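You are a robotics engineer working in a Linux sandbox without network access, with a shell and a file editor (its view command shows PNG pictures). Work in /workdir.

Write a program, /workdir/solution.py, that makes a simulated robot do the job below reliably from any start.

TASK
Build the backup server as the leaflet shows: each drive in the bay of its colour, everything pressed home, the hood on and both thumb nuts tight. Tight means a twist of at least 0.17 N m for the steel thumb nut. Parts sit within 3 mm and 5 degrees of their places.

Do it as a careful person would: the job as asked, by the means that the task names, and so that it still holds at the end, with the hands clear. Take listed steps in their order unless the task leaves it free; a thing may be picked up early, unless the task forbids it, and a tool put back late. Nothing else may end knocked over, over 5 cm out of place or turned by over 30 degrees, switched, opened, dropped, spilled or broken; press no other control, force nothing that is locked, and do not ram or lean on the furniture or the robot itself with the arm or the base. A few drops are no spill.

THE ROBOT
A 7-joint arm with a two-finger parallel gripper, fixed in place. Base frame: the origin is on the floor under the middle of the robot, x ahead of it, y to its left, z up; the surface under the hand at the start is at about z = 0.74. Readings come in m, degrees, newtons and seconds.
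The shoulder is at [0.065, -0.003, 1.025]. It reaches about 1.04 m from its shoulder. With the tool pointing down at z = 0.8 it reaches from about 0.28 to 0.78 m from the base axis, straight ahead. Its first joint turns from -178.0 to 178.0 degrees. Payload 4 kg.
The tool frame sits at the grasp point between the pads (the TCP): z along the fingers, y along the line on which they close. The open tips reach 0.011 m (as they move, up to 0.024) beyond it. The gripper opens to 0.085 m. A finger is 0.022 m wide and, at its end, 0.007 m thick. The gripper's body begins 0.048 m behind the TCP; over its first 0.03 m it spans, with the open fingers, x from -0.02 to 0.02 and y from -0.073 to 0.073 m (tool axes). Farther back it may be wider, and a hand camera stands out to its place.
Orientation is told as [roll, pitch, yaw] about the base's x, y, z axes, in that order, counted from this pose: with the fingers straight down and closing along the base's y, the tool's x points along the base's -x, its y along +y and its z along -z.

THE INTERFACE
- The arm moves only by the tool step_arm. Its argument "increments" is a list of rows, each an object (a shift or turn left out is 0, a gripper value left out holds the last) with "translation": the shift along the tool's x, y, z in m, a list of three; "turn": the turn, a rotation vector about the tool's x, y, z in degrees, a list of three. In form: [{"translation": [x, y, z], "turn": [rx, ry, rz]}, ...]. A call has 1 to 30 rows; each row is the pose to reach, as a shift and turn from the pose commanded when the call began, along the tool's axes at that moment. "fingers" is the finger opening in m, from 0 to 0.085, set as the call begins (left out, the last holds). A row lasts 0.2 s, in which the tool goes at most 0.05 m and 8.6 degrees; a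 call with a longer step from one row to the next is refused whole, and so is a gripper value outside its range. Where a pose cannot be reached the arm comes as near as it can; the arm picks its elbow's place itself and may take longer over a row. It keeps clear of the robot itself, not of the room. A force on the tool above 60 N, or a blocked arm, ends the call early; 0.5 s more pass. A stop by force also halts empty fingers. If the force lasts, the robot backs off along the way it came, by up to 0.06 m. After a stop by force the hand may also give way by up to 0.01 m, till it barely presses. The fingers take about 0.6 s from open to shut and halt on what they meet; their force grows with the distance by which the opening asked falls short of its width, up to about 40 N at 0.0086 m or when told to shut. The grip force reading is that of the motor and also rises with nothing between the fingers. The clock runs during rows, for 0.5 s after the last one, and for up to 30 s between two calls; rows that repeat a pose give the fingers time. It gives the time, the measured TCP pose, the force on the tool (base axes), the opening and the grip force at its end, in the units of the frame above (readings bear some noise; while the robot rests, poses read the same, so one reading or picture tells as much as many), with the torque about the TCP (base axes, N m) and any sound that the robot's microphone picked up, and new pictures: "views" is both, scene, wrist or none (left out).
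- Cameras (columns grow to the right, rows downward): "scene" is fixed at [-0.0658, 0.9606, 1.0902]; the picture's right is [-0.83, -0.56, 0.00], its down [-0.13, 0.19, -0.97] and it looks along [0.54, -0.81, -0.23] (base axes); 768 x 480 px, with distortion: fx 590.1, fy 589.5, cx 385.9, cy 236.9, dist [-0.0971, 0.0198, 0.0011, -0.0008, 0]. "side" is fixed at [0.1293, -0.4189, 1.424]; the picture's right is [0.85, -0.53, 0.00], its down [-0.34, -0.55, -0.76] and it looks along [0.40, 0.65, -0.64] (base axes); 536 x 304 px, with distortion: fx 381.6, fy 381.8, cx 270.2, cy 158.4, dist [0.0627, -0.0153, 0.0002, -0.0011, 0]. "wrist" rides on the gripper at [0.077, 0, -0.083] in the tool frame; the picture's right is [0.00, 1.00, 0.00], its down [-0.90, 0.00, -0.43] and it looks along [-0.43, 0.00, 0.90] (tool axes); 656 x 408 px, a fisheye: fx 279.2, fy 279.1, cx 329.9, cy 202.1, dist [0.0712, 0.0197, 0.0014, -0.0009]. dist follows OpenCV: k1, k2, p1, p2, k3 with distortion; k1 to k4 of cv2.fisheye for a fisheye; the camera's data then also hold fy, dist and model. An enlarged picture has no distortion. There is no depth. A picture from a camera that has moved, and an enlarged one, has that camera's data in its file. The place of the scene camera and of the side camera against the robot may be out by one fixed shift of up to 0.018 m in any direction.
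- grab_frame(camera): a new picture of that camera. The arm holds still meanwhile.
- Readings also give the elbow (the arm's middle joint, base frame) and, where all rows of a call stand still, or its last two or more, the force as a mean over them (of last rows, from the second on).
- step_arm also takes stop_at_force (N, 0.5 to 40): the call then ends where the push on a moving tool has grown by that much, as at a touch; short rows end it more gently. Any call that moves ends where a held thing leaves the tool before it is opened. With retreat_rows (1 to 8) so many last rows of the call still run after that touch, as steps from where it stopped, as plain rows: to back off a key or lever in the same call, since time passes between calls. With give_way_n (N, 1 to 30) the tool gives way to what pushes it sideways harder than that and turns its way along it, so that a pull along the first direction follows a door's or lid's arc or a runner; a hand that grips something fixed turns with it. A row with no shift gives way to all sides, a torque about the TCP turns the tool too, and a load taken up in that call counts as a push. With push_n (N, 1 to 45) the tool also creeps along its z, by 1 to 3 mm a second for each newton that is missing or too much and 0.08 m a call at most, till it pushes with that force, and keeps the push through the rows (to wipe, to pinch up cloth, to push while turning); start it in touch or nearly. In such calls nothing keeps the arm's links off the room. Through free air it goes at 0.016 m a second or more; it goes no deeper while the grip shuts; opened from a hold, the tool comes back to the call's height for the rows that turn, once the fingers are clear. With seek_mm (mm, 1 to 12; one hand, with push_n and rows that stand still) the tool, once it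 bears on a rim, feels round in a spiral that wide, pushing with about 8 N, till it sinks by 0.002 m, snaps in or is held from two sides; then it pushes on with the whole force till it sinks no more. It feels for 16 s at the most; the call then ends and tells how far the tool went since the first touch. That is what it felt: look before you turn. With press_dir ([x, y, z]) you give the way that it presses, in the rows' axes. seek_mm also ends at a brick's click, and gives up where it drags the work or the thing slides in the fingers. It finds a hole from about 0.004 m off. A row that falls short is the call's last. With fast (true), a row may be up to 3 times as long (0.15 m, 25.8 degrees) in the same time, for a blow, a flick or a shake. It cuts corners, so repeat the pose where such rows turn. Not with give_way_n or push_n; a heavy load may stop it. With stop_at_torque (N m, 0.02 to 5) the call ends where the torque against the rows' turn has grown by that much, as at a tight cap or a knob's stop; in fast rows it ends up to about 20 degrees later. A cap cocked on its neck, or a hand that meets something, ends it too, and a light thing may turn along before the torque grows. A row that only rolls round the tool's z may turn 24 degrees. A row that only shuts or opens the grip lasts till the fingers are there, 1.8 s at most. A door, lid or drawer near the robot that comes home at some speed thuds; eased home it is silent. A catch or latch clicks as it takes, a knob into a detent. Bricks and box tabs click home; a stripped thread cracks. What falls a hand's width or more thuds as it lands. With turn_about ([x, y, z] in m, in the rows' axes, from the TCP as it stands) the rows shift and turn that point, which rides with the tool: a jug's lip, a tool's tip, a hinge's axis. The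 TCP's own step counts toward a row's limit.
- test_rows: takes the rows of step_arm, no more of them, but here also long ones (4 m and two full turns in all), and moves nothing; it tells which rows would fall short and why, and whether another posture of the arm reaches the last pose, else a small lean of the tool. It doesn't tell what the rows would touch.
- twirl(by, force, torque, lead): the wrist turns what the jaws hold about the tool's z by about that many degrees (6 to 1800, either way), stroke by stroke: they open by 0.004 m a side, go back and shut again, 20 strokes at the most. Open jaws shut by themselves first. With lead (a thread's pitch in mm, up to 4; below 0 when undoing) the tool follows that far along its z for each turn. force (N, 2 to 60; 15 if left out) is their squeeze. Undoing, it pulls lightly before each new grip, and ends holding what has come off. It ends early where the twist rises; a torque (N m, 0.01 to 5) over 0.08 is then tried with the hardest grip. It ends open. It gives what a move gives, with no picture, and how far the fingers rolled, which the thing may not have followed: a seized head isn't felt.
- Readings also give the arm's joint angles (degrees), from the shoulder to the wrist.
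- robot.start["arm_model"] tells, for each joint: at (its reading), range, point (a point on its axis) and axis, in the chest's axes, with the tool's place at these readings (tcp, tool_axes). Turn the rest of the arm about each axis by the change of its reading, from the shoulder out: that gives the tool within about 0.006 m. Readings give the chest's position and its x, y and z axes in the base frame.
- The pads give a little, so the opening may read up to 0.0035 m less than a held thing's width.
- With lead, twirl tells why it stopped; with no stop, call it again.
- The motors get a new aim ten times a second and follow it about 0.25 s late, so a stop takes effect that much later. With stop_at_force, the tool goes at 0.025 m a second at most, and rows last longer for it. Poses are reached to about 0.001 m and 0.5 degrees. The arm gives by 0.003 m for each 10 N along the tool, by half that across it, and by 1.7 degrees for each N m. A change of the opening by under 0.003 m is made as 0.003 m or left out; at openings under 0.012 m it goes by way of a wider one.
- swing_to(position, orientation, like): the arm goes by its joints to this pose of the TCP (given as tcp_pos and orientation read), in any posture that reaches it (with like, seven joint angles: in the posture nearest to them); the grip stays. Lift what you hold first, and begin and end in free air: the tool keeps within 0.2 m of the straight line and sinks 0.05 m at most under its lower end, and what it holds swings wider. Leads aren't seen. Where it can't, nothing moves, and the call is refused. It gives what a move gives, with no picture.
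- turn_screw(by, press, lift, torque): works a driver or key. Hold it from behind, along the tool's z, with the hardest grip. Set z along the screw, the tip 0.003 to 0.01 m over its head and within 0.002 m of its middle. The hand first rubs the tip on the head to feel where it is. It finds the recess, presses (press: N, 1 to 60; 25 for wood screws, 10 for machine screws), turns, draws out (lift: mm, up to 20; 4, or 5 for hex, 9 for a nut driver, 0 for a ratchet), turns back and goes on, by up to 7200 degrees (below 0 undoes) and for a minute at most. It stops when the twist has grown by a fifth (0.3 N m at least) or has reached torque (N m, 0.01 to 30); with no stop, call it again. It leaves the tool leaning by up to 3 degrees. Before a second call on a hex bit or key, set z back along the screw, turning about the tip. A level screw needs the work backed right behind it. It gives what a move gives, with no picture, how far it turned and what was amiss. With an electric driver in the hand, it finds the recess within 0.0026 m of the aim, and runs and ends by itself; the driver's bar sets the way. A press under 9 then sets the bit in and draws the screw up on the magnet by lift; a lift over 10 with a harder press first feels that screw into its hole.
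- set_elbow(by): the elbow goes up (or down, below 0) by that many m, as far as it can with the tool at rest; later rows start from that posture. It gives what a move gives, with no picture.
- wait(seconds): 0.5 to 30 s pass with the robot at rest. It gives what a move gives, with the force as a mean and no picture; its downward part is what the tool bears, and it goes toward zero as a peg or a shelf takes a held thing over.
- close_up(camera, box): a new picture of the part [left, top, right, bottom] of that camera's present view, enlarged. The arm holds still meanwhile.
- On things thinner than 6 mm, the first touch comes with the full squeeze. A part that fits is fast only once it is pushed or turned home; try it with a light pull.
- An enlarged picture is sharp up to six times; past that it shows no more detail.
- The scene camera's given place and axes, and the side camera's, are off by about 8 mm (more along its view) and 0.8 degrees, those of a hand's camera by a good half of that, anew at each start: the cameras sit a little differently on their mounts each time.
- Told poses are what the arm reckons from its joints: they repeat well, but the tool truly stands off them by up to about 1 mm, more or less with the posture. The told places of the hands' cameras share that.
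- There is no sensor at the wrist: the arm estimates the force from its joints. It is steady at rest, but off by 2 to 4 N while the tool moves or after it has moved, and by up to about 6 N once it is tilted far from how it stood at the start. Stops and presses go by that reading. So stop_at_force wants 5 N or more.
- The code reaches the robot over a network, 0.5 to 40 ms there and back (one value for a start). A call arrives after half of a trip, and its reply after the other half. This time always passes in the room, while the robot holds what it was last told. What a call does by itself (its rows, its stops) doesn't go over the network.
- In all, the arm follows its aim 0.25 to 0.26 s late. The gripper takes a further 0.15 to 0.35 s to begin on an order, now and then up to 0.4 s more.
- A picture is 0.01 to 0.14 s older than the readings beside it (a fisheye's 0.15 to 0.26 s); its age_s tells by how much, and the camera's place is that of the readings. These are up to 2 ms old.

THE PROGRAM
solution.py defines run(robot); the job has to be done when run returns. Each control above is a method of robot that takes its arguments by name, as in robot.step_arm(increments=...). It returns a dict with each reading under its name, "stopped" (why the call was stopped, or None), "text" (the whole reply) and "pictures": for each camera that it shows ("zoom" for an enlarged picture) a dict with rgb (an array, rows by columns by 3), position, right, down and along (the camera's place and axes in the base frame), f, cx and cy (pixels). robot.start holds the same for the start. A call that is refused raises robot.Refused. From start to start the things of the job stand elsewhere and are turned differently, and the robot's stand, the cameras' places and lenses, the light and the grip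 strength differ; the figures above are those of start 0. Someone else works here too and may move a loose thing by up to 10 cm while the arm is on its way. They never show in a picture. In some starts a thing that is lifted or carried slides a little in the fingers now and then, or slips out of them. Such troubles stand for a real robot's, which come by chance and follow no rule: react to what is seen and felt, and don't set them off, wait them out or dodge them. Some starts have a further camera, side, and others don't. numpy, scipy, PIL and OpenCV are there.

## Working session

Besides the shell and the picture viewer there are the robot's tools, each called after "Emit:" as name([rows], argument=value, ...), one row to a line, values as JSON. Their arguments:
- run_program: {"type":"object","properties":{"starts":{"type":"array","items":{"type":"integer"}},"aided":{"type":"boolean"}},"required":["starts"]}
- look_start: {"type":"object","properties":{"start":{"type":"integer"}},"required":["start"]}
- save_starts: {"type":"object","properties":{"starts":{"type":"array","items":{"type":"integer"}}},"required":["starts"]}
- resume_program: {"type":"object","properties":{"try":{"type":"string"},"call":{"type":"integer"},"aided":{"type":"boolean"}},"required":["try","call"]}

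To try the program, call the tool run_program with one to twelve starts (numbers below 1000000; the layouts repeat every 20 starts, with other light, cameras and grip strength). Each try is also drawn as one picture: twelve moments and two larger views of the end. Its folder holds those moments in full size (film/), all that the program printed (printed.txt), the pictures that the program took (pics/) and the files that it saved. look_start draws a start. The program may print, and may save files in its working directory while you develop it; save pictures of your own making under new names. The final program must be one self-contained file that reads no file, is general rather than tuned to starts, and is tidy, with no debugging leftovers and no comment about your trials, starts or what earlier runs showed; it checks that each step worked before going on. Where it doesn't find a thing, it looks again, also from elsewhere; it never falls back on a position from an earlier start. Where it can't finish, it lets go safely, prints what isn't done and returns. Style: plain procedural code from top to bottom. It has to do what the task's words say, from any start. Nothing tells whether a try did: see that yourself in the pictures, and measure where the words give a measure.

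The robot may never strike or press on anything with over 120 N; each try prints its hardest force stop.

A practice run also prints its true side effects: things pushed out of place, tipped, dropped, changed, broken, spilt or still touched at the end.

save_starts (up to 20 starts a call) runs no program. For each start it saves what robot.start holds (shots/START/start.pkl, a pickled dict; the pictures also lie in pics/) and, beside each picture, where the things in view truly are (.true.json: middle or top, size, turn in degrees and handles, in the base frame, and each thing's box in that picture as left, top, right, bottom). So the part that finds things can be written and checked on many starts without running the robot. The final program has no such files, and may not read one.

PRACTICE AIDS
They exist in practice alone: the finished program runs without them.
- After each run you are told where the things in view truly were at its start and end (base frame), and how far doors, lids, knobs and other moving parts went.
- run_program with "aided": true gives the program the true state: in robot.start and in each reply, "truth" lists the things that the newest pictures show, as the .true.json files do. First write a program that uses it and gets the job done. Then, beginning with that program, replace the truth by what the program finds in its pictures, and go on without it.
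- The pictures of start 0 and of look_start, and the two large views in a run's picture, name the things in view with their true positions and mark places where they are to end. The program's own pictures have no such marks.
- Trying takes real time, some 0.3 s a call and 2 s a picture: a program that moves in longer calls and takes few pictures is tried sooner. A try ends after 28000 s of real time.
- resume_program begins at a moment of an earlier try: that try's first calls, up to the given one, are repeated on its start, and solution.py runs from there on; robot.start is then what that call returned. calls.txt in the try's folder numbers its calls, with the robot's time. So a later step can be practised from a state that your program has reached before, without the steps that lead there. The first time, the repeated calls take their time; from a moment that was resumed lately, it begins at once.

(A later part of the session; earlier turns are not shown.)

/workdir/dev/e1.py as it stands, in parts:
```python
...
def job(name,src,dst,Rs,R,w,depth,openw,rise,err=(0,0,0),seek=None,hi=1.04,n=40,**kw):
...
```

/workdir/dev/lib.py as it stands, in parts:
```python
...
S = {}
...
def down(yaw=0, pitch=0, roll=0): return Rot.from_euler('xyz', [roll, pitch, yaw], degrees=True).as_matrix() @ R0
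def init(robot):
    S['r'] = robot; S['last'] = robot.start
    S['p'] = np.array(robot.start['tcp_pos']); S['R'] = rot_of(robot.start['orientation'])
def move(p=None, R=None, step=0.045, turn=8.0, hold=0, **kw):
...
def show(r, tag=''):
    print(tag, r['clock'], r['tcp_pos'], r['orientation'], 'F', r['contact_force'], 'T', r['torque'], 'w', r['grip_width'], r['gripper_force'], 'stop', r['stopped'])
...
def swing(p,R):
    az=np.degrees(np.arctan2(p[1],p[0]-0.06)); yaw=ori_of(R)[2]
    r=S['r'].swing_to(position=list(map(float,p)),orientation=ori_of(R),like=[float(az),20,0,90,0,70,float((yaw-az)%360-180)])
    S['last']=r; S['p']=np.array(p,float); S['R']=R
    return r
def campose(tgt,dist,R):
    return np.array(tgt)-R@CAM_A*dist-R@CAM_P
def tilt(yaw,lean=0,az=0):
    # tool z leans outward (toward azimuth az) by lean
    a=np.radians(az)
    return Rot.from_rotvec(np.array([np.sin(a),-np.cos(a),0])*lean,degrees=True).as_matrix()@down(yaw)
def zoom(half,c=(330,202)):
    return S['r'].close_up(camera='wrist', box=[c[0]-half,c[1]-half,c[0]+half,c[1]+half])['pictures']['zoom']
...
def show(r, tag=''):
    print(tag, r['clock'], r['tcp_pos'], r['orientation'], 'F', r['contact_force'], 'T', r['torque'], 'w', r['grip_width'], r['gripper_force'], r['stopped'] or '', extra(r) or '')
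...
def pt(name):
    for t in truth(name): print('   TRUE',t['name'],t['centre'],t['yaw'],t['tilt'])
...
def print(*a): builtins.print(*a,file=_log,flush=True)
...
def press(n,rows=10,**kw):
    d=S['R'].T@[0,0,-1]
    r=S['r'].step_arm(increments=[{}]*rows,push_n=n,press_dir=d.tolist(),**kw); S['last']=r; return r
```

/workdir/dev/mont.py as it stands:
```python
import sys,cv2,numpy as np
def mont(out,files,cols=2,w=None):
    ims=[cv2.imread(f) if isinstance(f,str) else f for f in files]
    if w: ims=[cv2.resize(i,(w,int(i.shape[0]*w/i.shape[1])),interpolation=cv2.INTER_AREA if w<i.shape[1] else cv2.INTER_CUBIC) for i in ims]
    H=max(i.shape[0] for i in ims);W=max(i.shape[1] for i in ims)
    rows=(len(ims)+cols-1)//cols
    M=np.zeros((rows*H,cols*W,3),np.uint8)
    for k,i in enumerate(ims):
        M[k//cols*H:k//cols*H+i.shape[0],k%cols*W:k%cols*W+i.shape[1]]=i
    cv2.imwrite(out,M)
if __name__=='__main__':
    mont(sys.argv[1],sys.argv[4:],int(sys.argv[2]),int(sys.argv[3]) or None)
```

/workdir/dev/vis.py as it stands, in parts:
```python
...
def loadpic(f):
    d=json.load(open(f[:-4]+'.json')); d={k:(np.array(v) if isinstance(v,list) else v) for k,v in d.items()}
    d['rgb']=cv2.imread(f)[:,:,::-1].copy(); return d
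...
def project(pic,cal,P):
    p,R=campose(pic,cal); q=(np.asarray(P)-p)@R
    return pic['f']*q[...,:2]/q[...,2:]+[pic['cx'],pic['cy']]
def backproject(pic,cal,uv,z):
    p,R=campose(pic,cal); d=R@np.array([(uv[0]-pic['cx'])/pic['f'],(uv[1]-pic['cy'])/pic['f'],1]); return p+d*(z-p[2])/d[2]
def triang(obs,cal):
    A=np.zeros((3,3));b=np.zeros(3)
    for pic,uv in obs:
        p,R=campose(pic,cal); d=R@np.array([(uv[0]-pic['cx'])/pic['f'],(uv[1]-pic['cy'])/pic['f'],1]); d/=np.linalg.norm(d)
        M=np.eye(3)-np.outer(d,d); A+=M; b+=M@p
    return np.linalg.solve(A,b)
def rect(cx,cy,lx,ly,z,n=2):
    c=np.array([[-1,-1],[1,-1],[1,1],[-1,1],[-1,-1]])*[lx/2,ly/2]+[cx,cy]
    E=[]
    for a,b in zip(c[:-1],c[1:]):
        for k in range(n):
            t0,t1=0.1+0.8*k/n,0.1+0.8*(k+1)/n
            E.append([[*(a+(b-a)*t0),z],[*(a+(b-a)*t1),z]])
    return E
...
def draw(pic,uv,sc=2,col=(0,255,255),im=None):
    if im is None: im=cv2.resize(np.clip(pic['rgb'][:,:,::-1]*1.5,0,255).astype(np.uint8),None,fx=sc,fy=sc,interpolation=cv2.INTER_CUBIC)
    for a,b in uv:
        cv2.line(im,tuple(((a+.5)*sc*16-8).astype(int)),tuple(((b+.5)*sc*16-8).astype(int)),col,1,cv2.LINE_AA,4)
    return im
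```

```bash
cd /workdir; d=$(ls -d runs/* | tail -1); cat $d/log.txt | cut -c1-420
```

```text
[0.6198, 0.1996, 0.9798] [30.3, 43.4, 25.0, 56.5, -17.0, 83.4, -9.3] []
[0.6399, 0.2, 0.9794] [28.4, 46.6, 24.6, 50.3, -17.6, 86.3, -9.4] []
[0.6596, 0.1995, 0.9802] [26.4, 49.8, 24.3, 43.4, -18.3, 89.6, -10.2] []
[0.6802, 0.1993, 0.9804] [24.1, 53.8, 23.8, 34.6, -19.1, 93.9, -11.0] []
[0.6999, 0.1997, 0.9793] [21.4, 59.0, 23.3, 23.1, -20.1, 99.7, -12.6] []
[0.7185, 0.1994, 0.9791] [15.6, 68.1, -40.9, 4.8, 40.0, 107.8, -19.1] []
[0.7184, 0.1996, 0.9795] [15.6, 68.0, -40.9, 4.8, 40.0, 107.8, -19.1] ['out of reach, approached as far as the arm can: row 1 (row 1: joint 4 at its end (1 is at the shoulder); short by 0.009 m and 0.0 degrees)']
hood shut 26.7 [0.5299, 0.4996, 0.9121] [0.0, 30.1, -90.0] F [0.6, -0.4, 0.7] w 0.0161 40.1  
lift 28.1 [0.5284, 0.4999, 0.9416] [-0.1, 29.9, -89.9] F [-0.2, -1.9, -6.2] w 0.0161 39.5  
up 29.4 [0.528, 0.5004, 1.0804] [-0.2, 29.9, -89.9] F [-2.0, -2.2, -4.7] w 0.0161 40.1  
over 32.1 [0.51, 0.2169, 1.081] [-0.3, 30.1, -90.0] F [-0.6, 0.4, -4.5] w 0.0161 39.9  
above 34.3 [0.5103, 0.217, 0.9515] [-0.3, 30.1, -90.0] F [-1.6, -1.1, -4.8] w 0.0161 39.5  
goal [0.51   0.2178 0.9262]
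touch 36.1 [0.5096, 0.2173, 0.9379] [-0.2, 30.2, -89.9] F [-0.2, -0.5, -3.0] w 0.0161 39.4 stopped in row 6: the force on the tool changed by as much as was asked; the commanded pos 
press 38.6 [0.5096, 0.2173, 0.9354] [-0.1, 30.3, -89.7] F [-2.6, -0.9, 5.9] w 0.0161 39.8  
   TRUE clear server hood [0.51, 0.23, 0.848] -90.0 0
relax 41.1 [0.5103, 0.2167, 0.9353] [-0.4, 30.3, -89.3] F [1.5, 1.5, -5.3] w 0.0161 40.2  
open 42.2 [0.5095, 0.2171, 0.9355] [0.1, 30.6, -88.5] F [-0.3, 0.0, -0.1] w 0.0236 0.1  
   TRUE clear server hood [0.51, 0.23, 0.848] -90.0 0
nut shut 55.6 [0.4625, -0.0335, 0.7768] [0.1, 0.2, 179.8] F [0.1, 0.7, 0.3] w 0.0239 39.5  
lift 56.9 [0.4619, -0.0336, 0.8068] [0.0, 0.2, 179.8] F [-2.1, 0.0, -1.1] w 0.0239 39.6  
up 59.2 [0.4623, -0.033, 1.0] [0.1, 0.2, 179.8] F [-1.0, -0.7, 0.2] w 0.0239 39.8  
over 61.7 [0.446, 0.3364, 0.9996] [0.0, 0.1, 179.8] F [-0.9, -0.3, 0.0] w 0.0239 40.2  
above 63.0 [0.4457, 0.3354, 0.9344] [0.1, 0.1, 179.8] F [-0.4, -0.5, 0.5] w 0.0239 40.2  
goal [0.446  0.336  0.9191]
touch 64.5 [0.4457, 0.3355, 0.9269] [0.1, 0.1, 179.8] F [0.0, -0.8, 2.5] w 0.0239 39.5 stopped in row 4: the force on the tool changed by as much as was asked; the commanded pos 
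press 67.0 [0.4466, 0.336, 0.9269] [0.1, 0.2, 179.8] F [-1.2, -2.0, 7.3] w 0.0239 39.9  
   TRUE steel thumb nut [0.394, 0.276, 0.755] -66.0 0
   TRUE steel thumb nut [0.446, 0.336, 0.905] -135.0 0
relax 69.5 [0.4466, 0.336, 0.9269] [0.1, 0.2, 179.8] F [0.0, -0.9, 1.6] w 0.0239 39.6  
twirl 132.1 [0.4471, 0.3368, 0.9278] [-0.3, -0.7, 19.5] F [-1.4, -1.0, 0.7] w 0.036 0.1  ['fingers rolled: 880.0', 'strokes: 6']
[0.05, -0.33, -0.1]
   TRUE steel thumb nut [0.394, 0.276, 0.755] -66.0 0
   TRUE steel thumb nut [0.447, 0.337, 0.905] 62.0 2
twirl 203.2 [0.448, 0.3364, 0.9284] [-0.3, -0.6, 19.1] F [-0.1, -0.5, 0.4] w 0.0357 0.0  ['fingers rolled: 900.0', 'strokes: 6']
[-0.03, 0.01, -0.06]
   TRUE steel thumb nut [0.394, 0.276, 0.755] -66.0 0
   TRUE steel thumb nut [0.449, 0.337, 0.905] -119.0 0
twirl 274.0 [0.4488, 0.3356, 0.9274] [-0.5, -0.3, 18.6] F [-0.4, -0.3, 1.1] w 0.0357 0.0  ['fingers rolled: 900.0', 'strokes: 6']
[-0.16, 0.01, 0.01]
   TRUE steel thumb nut [0.394, 0.276, 0.755] -66.0 0
   TRUE steel thumb nut [0.449, 0.336, 0.904] 64.0 0
```

```bash
cd /workdir; d=$(ls -d runs/* | tail -1); f=($(ls $d/pics/*zoom.png)); python3 dev/mont.py v/a.png 3 520 ${f[@]:0:5} ${f[6]}; tail -22 $d/calls.txt | tr '\n' ';'
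```

```text
32 53.0 s step_arm;33 54.3 s step_arm;34 55.6 s step_arm;35 56.9 s step_arm;36 59.2 s step_arm;37 59.2 s close_up;38 61.7 s step_arm;39 63.0 s step_arm;40 63.0 s close_up;41 64.5 s step_arm;42 67.0 s step_arm;43 67.0 s grab_frame;44 69.5 s step_arm;45 132.1 s twirl;46 132.1 s grab_frame;47 132.1 s close_up;48 203.2 s twirl;49 203.2 s grab_frame;50 203.2 s close_up;51 274.0 s twirl;52 274.0 s grab_frame;53 274.0 s close_up;
```

View /workdir/v/a.png

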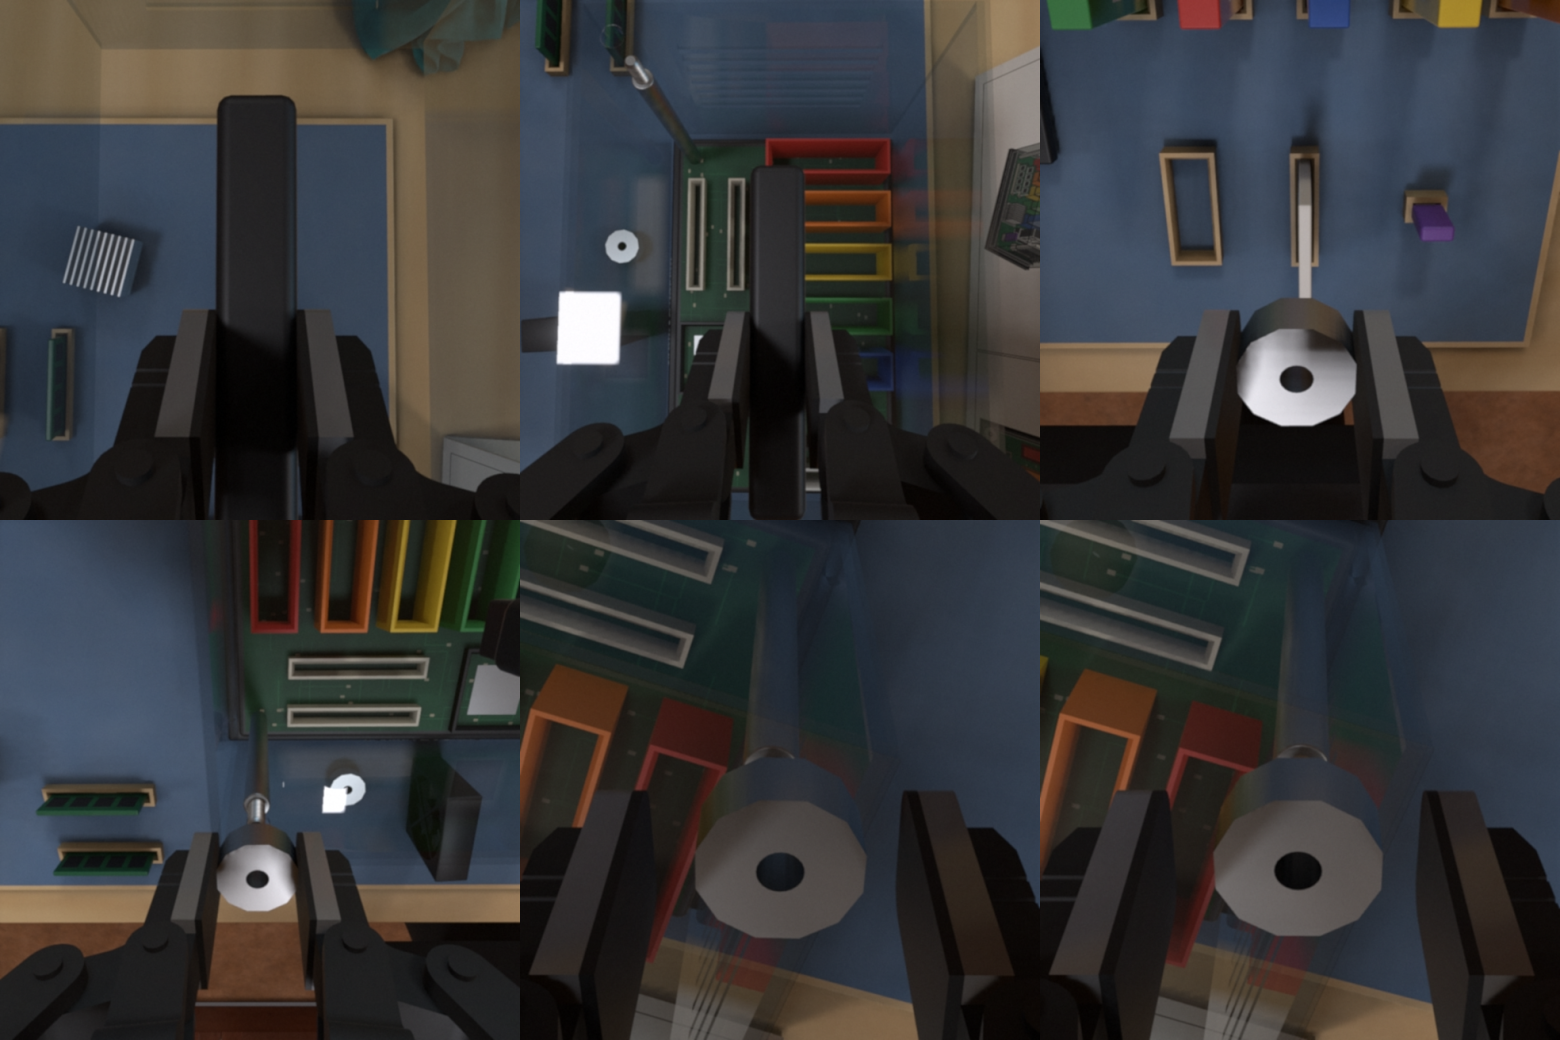

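```bash
cd /workdir; python3 - <<'E'
s=open('dev/e1.py').read()
s=s[:s.index('def run')]
s+='''
def st(**kw):
    r=S['r'].step_arm(**kw); S['last']=r; return r
def nut(r): print('      ',r['torque'],[(t['centre'],t['yaw'],t['tilt']) for t in r['truth'] if 'nut' in t['name'] and t['centre'][2]>.8])
def run(robot):
    init(robot)
    r=st(increments=[{'turn':[0,0,-15*k]} for k in range(1,11)],push_n=8); show(r,'back'); nut(r)
    for i in range(4):
        r=st(increments=[{'turn':[0,0,15*k]} for k in range(1,11)],push_n=8,stop_at_torque=0.3); show(r,'fwd'); nut(r)
        r=st(increments=[{'turn':[0,0,15*k]} for k in range(1,11)],push_n=8,stop_at_torque=0.3); show(r,'fwd'); nut(r)
        show(press(1,rows=5),'relax')
        r=st(increments=[{}]*3,fingers=0.034); show(r,'open'); nut(r)
        r=st(increments=[{'turn':[0,0,-20*k]} for k in range(1,16)])
        r=st(increments=[{}]*3,fingers=0.0); show(r,'shut'); nut(r)
'''
open('dev/e1.py','w').write(s)
E
cat dev/lib.py dev/e1.py > solution.py
```

```text
(no output)
```

Emit:
resume_program(try="runs/013_start0", call=43, aided=true)

```text
start 0: the program ran to its end; ended at 152 s after 25 calls; force stops 0; side effects: bs nut1 is still touched; picture: runs/014_start0/film.png
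truly, at the start (base frame, m): cooling fan middle [0.382, 0.218, 0.778], turned -86.0 degrees; dust filter middle [0.4, -0.035, 0.785], turned -90.0 degrees; clear server hood middle [0.53, 0.513, 0.825], turned -90.0 degrees; memory module middle [0.385, 0.45, 0.763], turned -90.0 degrees; memory module middle [0.335, 0.45, 0.763], turned -90.0 degrees; heat sink middle [0.417, 0.537, 0.764], turned -14.0 degrees; boot stick middle [0.4, -0.105, 0.77], turned -90.0 degrees; red disk drive middle [0.545, 0.003, 0.798], turned -90.0 degrees; orange disk drive middle [0.545, -0.138, 0.798], turned -90.0 degrees; yellow disk drive middle [0.545, -0.091, 0.798], turned -90.0 degrees; green disk drive middle [0.545, 0.05, 0.798], turned -90.0 degrees; blue disk drive middle [0.545, -0.044, 0.798], turned -90.0 degrees; steel thumb nut middle [0.394, 0.276, 0.755], turned -66.0 degrees; steel thumb nut middle [0.462, -0.033, 0.755], turned -135.0 degrees; blue work board middle [0.46, 0.23, 0.753], turned -90.0 degrees; server base middle [0.51, 0.23, 0.823], turned -90.0 degrees
truly, at the end (base frame, m): cooling fan middle [0.382, 0.218, 0.778], turned -86.0 degrees; dust filter middle [0.4, -0.035, 0.785], turned -90.0 degrees; clear server hood middle [0.509, 0.231, 0.845], turned -90.0 degrees; memory module middle [0.385, 0.45, 0.763], turned -90.0 degrees; memory module middle [0.335, 0.45, 0.763], turned -90.0 degrees; heat sink middle [0.417, 0.537, 0.764], turned -14.0 degrees; boot stick middle [0.4, -0.105, 0.77], turned -90.0 degrees; red disk drive middle [0.545, 0.003, 0.798], turned -90.0 degrees; orange disk drive middle [0.545, -0.138, 0.798], turned -90.0 degrees; yellow disk drive middle [0.545, -0.091, 0.798], turned -90.0 degrees; green disk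 drive middle [0.545, 0.05, 0.798], turned -90.0 degrees; blue disk drive middle [0.545, -0.044, 0.798], turned -90.0 degrees; steel thumb nut middle [0.394, 0.276, 0.755], turned -66.0 degrees; steel thumb nut middle [0.448, 0.336, 0.899], turned 39.0 degrees; server base middle [0.509, 0.23, 0.823], turned -90.0 degrees; blue work board middle [0.46, 0.23, 0.753], turned -90.0 degrees
```

```bash
cd /workdir; d=$(ls -d runs/* | tail -1); cat $d/log.txt | cut -c1-320
```

```text
back 71.4 [0.4478, 0.3364, 0.9242] [0.6, -0.6, -30.2] F [0.9, -0.5, 6.5] w 0.0239 39.8  
       [0.07, -0.09, -0.24] [([0.449, 0.336, 0.903], 15.0, 1)]
fwd 72.7 [0.4479, 0.3363, 0.9229] [0.6, -0.4, -46.9] F [-1.8, -1.8, 0.3] w 0.0239 40.1 stopped in row 2: the torque grew by the amount asked; the commanded pose is now the measu 
       [0.05, -0.38, -0.05] [([0.449, 0.336, 0.902], -1.0, 0)]
fwd 77.2 [0.4489, 0.3358, 0.9222] [-0.3, 0.9, 163.2] F [-3.0, -3.6, 7.5] w 0.0239 40.0  
       [-0.26, -0.15, -0.11] [([0.449, 0.336, 0.901], -151.0, 0)]
relax 78.7 [0.449, 0.3358, 0.9222] [-0.3, 0.7, 163.1] F [-0.5, -3.0, 1.0] w 0.0239 39.7  
open 80.0 [0.4482, 0.3366, 0.9224] [-0.3, 0.7, 163.1] F [-1.4, -0.7, -0.1] w 0.0335 0.2  
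       [0.06, -0.32, -0.13] [([0.449, 0.336, 0.901], -151.0, 0)]
shut 87.1 [0.4479, 0.336, 0.9224] [-0.8, -0.2, 90.8] F [2.4, -0.4, 1.5] w 0.022 40.1  
       [-0.08, -0.03, -0.06] [([0.448, 0.336, 0.901], -157.0, 0)]
fwd 91.5 [0.4481, 0.3358, 0.9219] [0.7, -0.6, -59.0] F [1.4, -0.2, 7.5] w 0.022 39.9  
       [-0.25, -0.15, -0.05] [([0.448, 0.336, 0.901], 54.0, 0)]
fwd 95.9 [0.4478, 0.3361, 0.9212] [-0.6, 0.8, 151.3] F [1.3, -0.6, 7.5] w 0.022 39.9  
       [-0.41, 0.0, -0.05] [([0.448, 0.336, 0.9], -96.0, 0)]
relax 97.4 [0.4478, 0.3361, 0.9212] [-0.6, 0.8, 150.8] F [2.5, 0.4, 1.3] w 0.022 39.7  
open 98.9 [0.4468, 0.3362, 0.9213] [-0.6, 0.8, 150.8] F [0.6, 0.1, 1.6] w 0.0344 0.0  
       [-0.15, 0.17, -0.19] [([0.448, 0.336, 0.9], -97.0, 0)]
shut 106.5 [0.4478, 0.3358, 0.9214] [-0.9, -0.1, 91.0] F [0.4, 1.2, 0.4] w 0.0236 40.0  
       [-0.22, -0.23, -0.15] [([0.448, 0.336, 0.9], -97.0, 0)]
fwd 111.7 [0.4478, 0.3357, 0.9207] [0.9, -0.3, -58.9] F [1.2, -1.5, 9.1] w 0.0236 39.9  
       [-0.22, -0.17, -0.19] [([0.448, 0.336, 0.9], 112.0, 0)]
fwd 118.5 [0.4479, 0.3359, 0.9197] [-0.8, 0.8, 151.3] F [0.2, 0.9, 8.5] w 0.0236 39.1  
       [-0.45, -0.2, -0.05] [([0.448, 0.336, 0.899], -40.0, 0)]
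relax 120.0 [0.4479, 0.3358, 0.9197] [-0.8, 0.8, 151.3] F [1.6, 2.9, 0.0] w 0.0236 39.7  
open 121.5 [0.4476, 0.3357, 0.9193] [-0.6, 0.7, 151.0] F [-1.0, 0.5, -0.1] w 0.0344 0.2  
       [-0.22, -0.15, -0.13] [([0.448, 0.336, 0.899], -40.0, 0)]
shut 129.0 [0.4477, 0.3359, 0.9199] [-0.7, -0.4, 90.7] F [0.8, -1.3, 1.3] w 0.0239 39.9  
       [0.13, -0.16, -0.01] [([0.448, 0.336, 0.899], -40.0, 0)]
fwd 133.4 [0.4475, 0.3362, 0.919] [0.8, -0.3, -59.0] F [0.9, -0.9, 7.8] w 0.0236 39.6  
       [-0.11, -0.07, -0.1] [([0.448, 0.336, 0.899], 173.0, 0)]
fwd 140.9 [0.4478, 0.3356, 0.9175] [-0.7, 0.7, 151.0] F [1.4, 0.6, 8.4] w 0.022 40.0  
       [-0.37, 0.04, 0.03] [([0.448, 0.336, 0.899], 39.0, 0)]
relax 142.4 [0.4479, 0.3355, 0.9175] [-0.7, 0.7, 150.9] F [2.6, 2.8, 1.8] w 0.022 40.0  
open 144.0 [0.4474, 0.3354, 0.9185] [-0.7, 0.7, 150.9] F [-1.0, -0.2, 1.1] w 0.0344 0.0  
       [-0.13, -0.04, -0.11] [([0.448, 0.336, 0.899], 39.0, 0)]
shut 152.2 [0.4474, 0.3362, 0.9189] [-0.7, -0.2, 90.8] F [0.7, -0.4, -0.3] w 0.0236 39.7  
       [0.15, -0.12, -0.07] [([0.448, 0.336, 0.899], 39.0, 0)]
```

```bash
cd /workdir; python3 - <<'E'
s=open('dev/e1.py').read()
s=s[:s.index('def run')]
s+='''
def run(robot):
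    init(robot)
    swing([0.45,0.3,1.08],down(200))
    def look(T,d,yaw,lean,az,half):
        R=tilt(yaw,lean,az); r=move(campose(T,d,R),R,hold=1); zoom(half)
    for T in ([0.448,0.336,0.898],[0.572,0.124,0.898]):
        look(T,0.2,180,25,0,55); look(T,0.2,90,0,0,55); look(T,0.2,180,0,0,55); look(T,0.2,270,0,0,55)
    move([0.45,0.3,1.08],down(230))
    job('hood',[0.53,0.513,0.902],B+[0,0,0.170],tilt(270,30,90),tilt(270,30,90),0.016,0.013,0.04,0.016,hi=1.08,n=40,give_way_n=2)
    move(S['p']+[0,0,0.05]); move([0.4,0.2,1.05],down(180))
    job('nut',[0.462,-0.033,0.763],B+[-0.062,0.106,0.158],down(180),down(180),0.024,0.011,0.04,0.008,n=8,hi=1.0,give_way_n=2,seek=3)
    for k in range(5):
        r=robot.twirl(by=1800,force=15,torque=0.25,lead=1.0); S['last']=r; show(r,'twirl'); print(r['text'][-400:]); pt('nut')
        if r['stopped']: break
'''
open('dev/e1.py','w').write(s)
E
cat dev/lib.py dev/e1.py > solution.py
```

```text
(no output)
```

Emit:
run_program(starts=[0], aided=true)

```text
start 0: the program ran to its end; ended at 275 s after 60 calls; force stops 0; side effects: none; picture: runs/015_start0/film.png
truly, at the start (base frame, m): cooling fan middle [0.382, 0.218, 0.778], turned -86.0 degrees; dust filter middle [0.4, -0.035, 0.785], turned -90.0 degrees; clear server hood middle [0.53, 0.513, 0.825], turned -90.0 degrees; memory module middle [0.385, 0.45, 0.763], turned -90.0 degrees; memory module middle [0.335, 0.45, 0.763], turned -90.0 degrees; heat sink middle [0.417, 0.537, 0.764], turned -14.0 degrees; boot stick middle [0.4, -0.105, 0.77], turned -90.0 degrees; red disk drive middle [0.545, 0.003, 0.798], turned -90.0 degrees; orange disk drive middle [0.545, -0.138, 0.798], turned -90.0 degrees; yellow disk drive middle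 [0.545, -0.091, 0.798], turned -90.0 degrees; green disk drive middle [0.545, 0.05, 0.798], turned -90.0 degrees; blue disk drive middle [0.545, -0.044, 0.798], turned -90.0 degrees; steel thumb nut middle [0.394, 0.276, 0.755], turned -66.0 degrees; steel thumb nut middle [0.462, -0.033, 0.755], turned -135.0 degrees; blue work board middle [0.46, 0.23, 0.753], turned -90.0 degrees; server base middle [0.51, 0.23, 0.823], turned -90.0 degrees
truly, at the end (base frame, m): cooling fan middle [0.382, 0.218, 0.778], turned -86.0 degrees; dust filter middle [0.4, -0.035, 0.785], turned -90.0 degrees; clear server hood middle [0.545, 0.539, 0.825], turned -91.0 degrees; memory module middle [0.385, 0.45, 0.763], turned -90.0 degrees; memory module middle [0.335, 0.45, 0.763], turned -90.0 degrees; heat sink middle [0.417, 0.537, 0.764], turned -14.0 degrees; boot stick middle [0.4, -0.105, 0.77], turned -90.0 degrees; red disk drive middle [0.545, 0.003, 0.798], turned -90.0 degrees; orange disk drive middle [0.545, -0.138, 0.798], turned -90.0 degrees; yellow disk drive middle [0.545, -0.091, 0.798], turned -90.0 degrees; green disk drive middle [0.545, 0.05, 0.798], turned -90.0 degrees; blue disk drive middle [0.545, -0.044, 0.798], turned -90.0 degrees; steel thumb nut middle [0.394, 0.276, 0.755], turned -66.0 degrees; steel thumb nut middle [0.448, 0.336, 0.896], turned -134.0 degrees; server base middle [0.51, 0.23, 0.823], turned -90.0 degrees; blue work board middle [0.46, 0.23, 0.753], turned -90.0 degrees
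```

```bash
cd /workdir; d=$(ls -d runs/* | tail -1); cat $d/log.txt | grep -v '^chest\|^elbow\|^joint\|0.394' | cut -c1-320; f=($(ls $d/pics/*zoom.png)); python3 dev/mont.py v/a.png 4 328 ${f[@]:0:8}
```

```text
hood shut 41.2 [0.5368, 0.4999, 0.9279] [1.4, 30.7, -89.9] F [3.8, -3.5, 17.3] w 0.0 30.0  
lift 42.2 [0.5304, 0.5007, 0.9314] [-0.2, 29.9, -90.3] F [-1.1, -0.9, -0.6] w 0.0 29.9 stopped in row 3: the held thing left the tool; the commanded pose is now the measured one 
up 43.5 [0.5303, 0.5004, 1.0792] [-0.3, 29.7, -90.3] F [0.5, -0.2, 0.1] w 0.0 30.0  
over 46.2 [0.5105, 0.2184, 1.079] [-0.2, 29.9, -90.3] F [0.0, 0.7, 0.7] w 0.0 29.6  
above 47.7 [0.5104, 0.2185, 0.9491] [0.0, 30.1, -90.1] F [-1.4, 0.7, 0.6] w 0.0 29.8  
goal [0.51   0.2178 0.9262]
touch 49.9 [0.5104, 0.2188, 0.9203] [-0.1, 30.1, -90.1] F [-0.5, -0.2, 2.7] w 0.0 29.8  
press 52.4 [0.5107, 0.2185, 0.8604] [0.0, 30.1, -90.1] F [-1.2, 0.5, 1.5] w 0.0 30.0  
   TRUE clear server hood [0.545, 0.539, 0.825] -91.0 0
relax 54.9 [0.5103, 0.2194, 0.8564] [0.1, 30.6, -90.0] F [-0.4, -0.7, 0.5] w 0.0 29.1  
open 57.0 [0.5101, 0.2176, 0.8575] [0.1, 30.5, -90.0] F [-1.0, 0.2, -0.2] w 0.0239 0.0  
   TRUE clear server hood [0.545, 0.539, 0.825] -91.0 0
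nut shut 70.3 [0.4624, -0.0319, 0.7756] [-0.1, 0.0, 179.9] F [-1.7, -1.0, 0.0] w 0.0239 40.2  
lift 71.6 [0.4625, -0.0322, 0.8061] [-0.1, 0.0, 180.0] F [-1.5, -1.0, -1.2] w 0.0239 39.8  
up 73.3 [0.4619, -0.0337, 1.0003] [-0.1, 0.0, 179.9] F [-1.9, -1.2, -2.1] w 0.0239 39.5  
over 76.4 [0.4481, 0.3351, 1.0004] [-0.1, 0.0, 179.9] F [-0.7, -0.1, -0.4] w 0.0239 39.9  
above 78.4 [0.4479, 0.3365, 0.9353] [-0.1, 0.0, 179.9] F [-1.3, -0.5, -1.1] w 0.0239 40.0  
goal [0.448  0.336  0.9191]
touch 80.0 [0.4472, 0.3366, 0.9241] [-0.1, -0.1, 179.9] F [-1.0, 0.3, 1.1] w 0.0239 39.8 stopped in row 5: the force on the tool changed by as much as was asked; the commanded pos 
seek 89.7 [0.449, 0.3361, 0.9203] [0.0, -0.3, -180.0] F [-2.0, 0.0, 0.7] w 0.0239 39.7 stopped in row 10: it sank and bears again, or is held from two sides; the commanded pose  ['the tool went since the first touch: [0.0015, -0.0005, -0.0041]']
press 92.2 [0.4489, 0.336, 0.9203] [-0.1, -0.2, 180.0] F [-1.7, 0.4, 6.9] w 0.0239 39.5  
   TRUE steel thumb nut [0.448, 0.336, 0.902] -134.0 0
relax 94.8 [0.449, 0.3361, 0.9203] [0.0, -0.3, 180.0] F [-1.6, 0.5, 2.9] w 0.0239 39.5  
twirl 155.7 [0.4493, 0.3364, 0.9184] [0.2, -0.4, 19.9] F [-1.9, -0.5, 1.0] w 0.0357 0.2  ['fingers rolled: 880.0', 'strokes: 6']
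9184]
orientation: [0.2, -0.4, 19.9]
contact_force: [-1.9, -0.5, 1.0]
mean force: [-1.87, -0.59, 1.04]
torque: [-0.16, -0.34, -0.06]
grip_width: 0.0357
gripper_force: 0.2
fingers rolled: 880.0
strokes: 6
   TRUE steel thumb nut [0.448, 0.336, 0.899] 66.0 0
twirl 226.0 [0.4483, 0.3363, 0.9159] [-0.6, -0.5, 19.9] F [-0.7, 0.2, 1.5] w 0.0357 0.0  ['fingers rolled: 900.0', 'strokes: 6']
9159]
orientation: [-0.6, -0.5, 19.9]
contact_force: [-0.7, 0.2, 1.5]
mean force: [-0.74, 0.12, 1.41]
torque: [-0.25, -0.08, -0.04]
grip_width: 0.0357
gripper_force: 0.0
fingers rolled: 900.0
strokes: 6
   TRUE steel thumb nut [0.448, 0.336, 0.897] -114.0 0
twirl 275.1 [0.4479, 0.3362, 0.9152] [0.0, 0.8, 158.6] F [-0.7, -0.5, 1.4] w 0.0363 0.1 the twist at the wrist rose to the torque asked for ['fingers rolled: 373.0', 'strokes: 5']
-0.5, 1.4]
mean force: [-0.68, -0.37, 1.39]
torque: [-0.15, -0.07, -0.07]
grip_width: 0.0363
gripper_force: 0.1
fingers rolled: 373.0
strokes: 5
stopped: the twist at the wrist rose to the torque asked for
   TRUE steel thumb nut [0.448, 0.336, 0.896] -134.0 0
```

View /workdir/v/a.png

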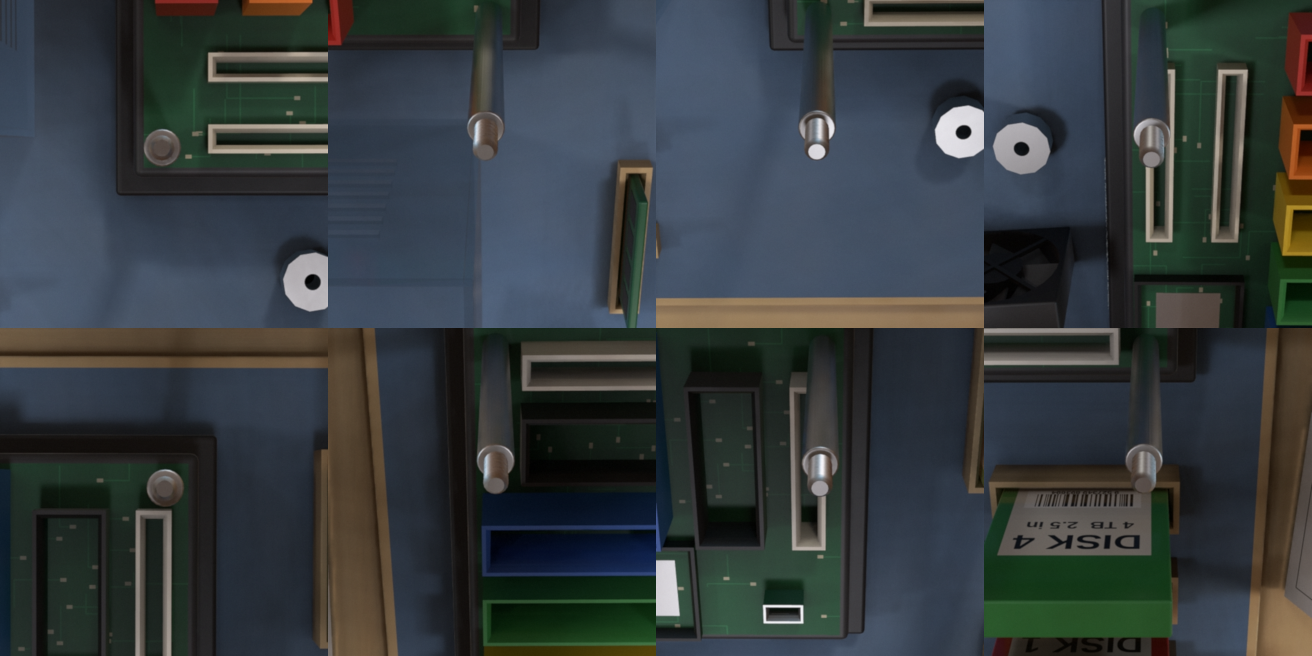

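```bash
cd /workdir; cat > dev/m5.py <<'E'
import sys; sys.path.insert(0,'dev')
from vis import *
P=[loadpic(f) for f in sorted(glob.glob('runs/015_start0/pics/*zoom.png'))]
cal=np.array([1.4,-.15,.07,-11.66,-6.09,.3])/1000
B=np.array([.51,.23,.748])
uv=np.array([(161.5,148),(485-328,151),(817-656,151.5),(1151-984,159),(164,488-328),(495.5-328,485-328),(820.5-656,488-328),(1144-984,485-328)])*2+.5
for k in (0,4):
    X=triang([(P[i],uv[i]) for i in range(k,k+4)],cal); print((X-B)*1000,[np.round(project(P[i],cal,X)-uv[i],1) for i in range(k,k+4)])
    print([np.round((backproject(P[i],cal,uv[i],.898)-B)*1000,1) for i in range(k,k+4)])
P=[loadpic(f) for f in sorted(glob.glob('runs/011_start0/pics/*zoom.png'))]
from mont import mont
ims=[]
for i in (5,7,8,9):
    E=[]
    for y in (-180,-227,-274,-321,-368): E+=rect(35,y,77.5,22.5,18,1)+rect(35,y,70,15,100,1)
    E+=rect(-110,-200,68,28,10,1)+rect(-110,-265,68,14,15,1)+rect(-110,-265,60,6,75,1)+rect(-110,-335,14,22,12,1)+rect(-110,-335,9,18,44,1)
    for x in (-125,-175): E+=rect(x,220,12,76,8,1)+rect(x,220,4,68,30,1)
    ims.append(draw(P[i],project(P[i],cal,np.array(E)/1000+B),1))
mont('v/a.png',ims,2)
E
python3 dev/m5.py
```

```text
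[-60.8157201  105.78808109 150.16308751] [array([-0.4,  2.7]), array([0.3, 4.2]), array([ 3.6, -5. ]), array([-1.2,  0.8])]
[array([-60.5, 105.7, 150. ]), array([-60.8, 105.3, 150. ]), array([-61.6, 106.2, 150. ]), array([-60.6, 105.8, 150. ])]
[  61.14404838 -106.4964106   150.88222944] [array([ 1.3, -2.5]), array([-0.5, -0.4]), array([-0.4,  1.7]), array([-1.4, -1.2])]
[array([  60.8, -106.3,  150. ]), array([  61.1, -106. ,  150. ]), array([  60.9, -106.6,  150. ]), array([  61.3, -107.1,  150. ])]
```

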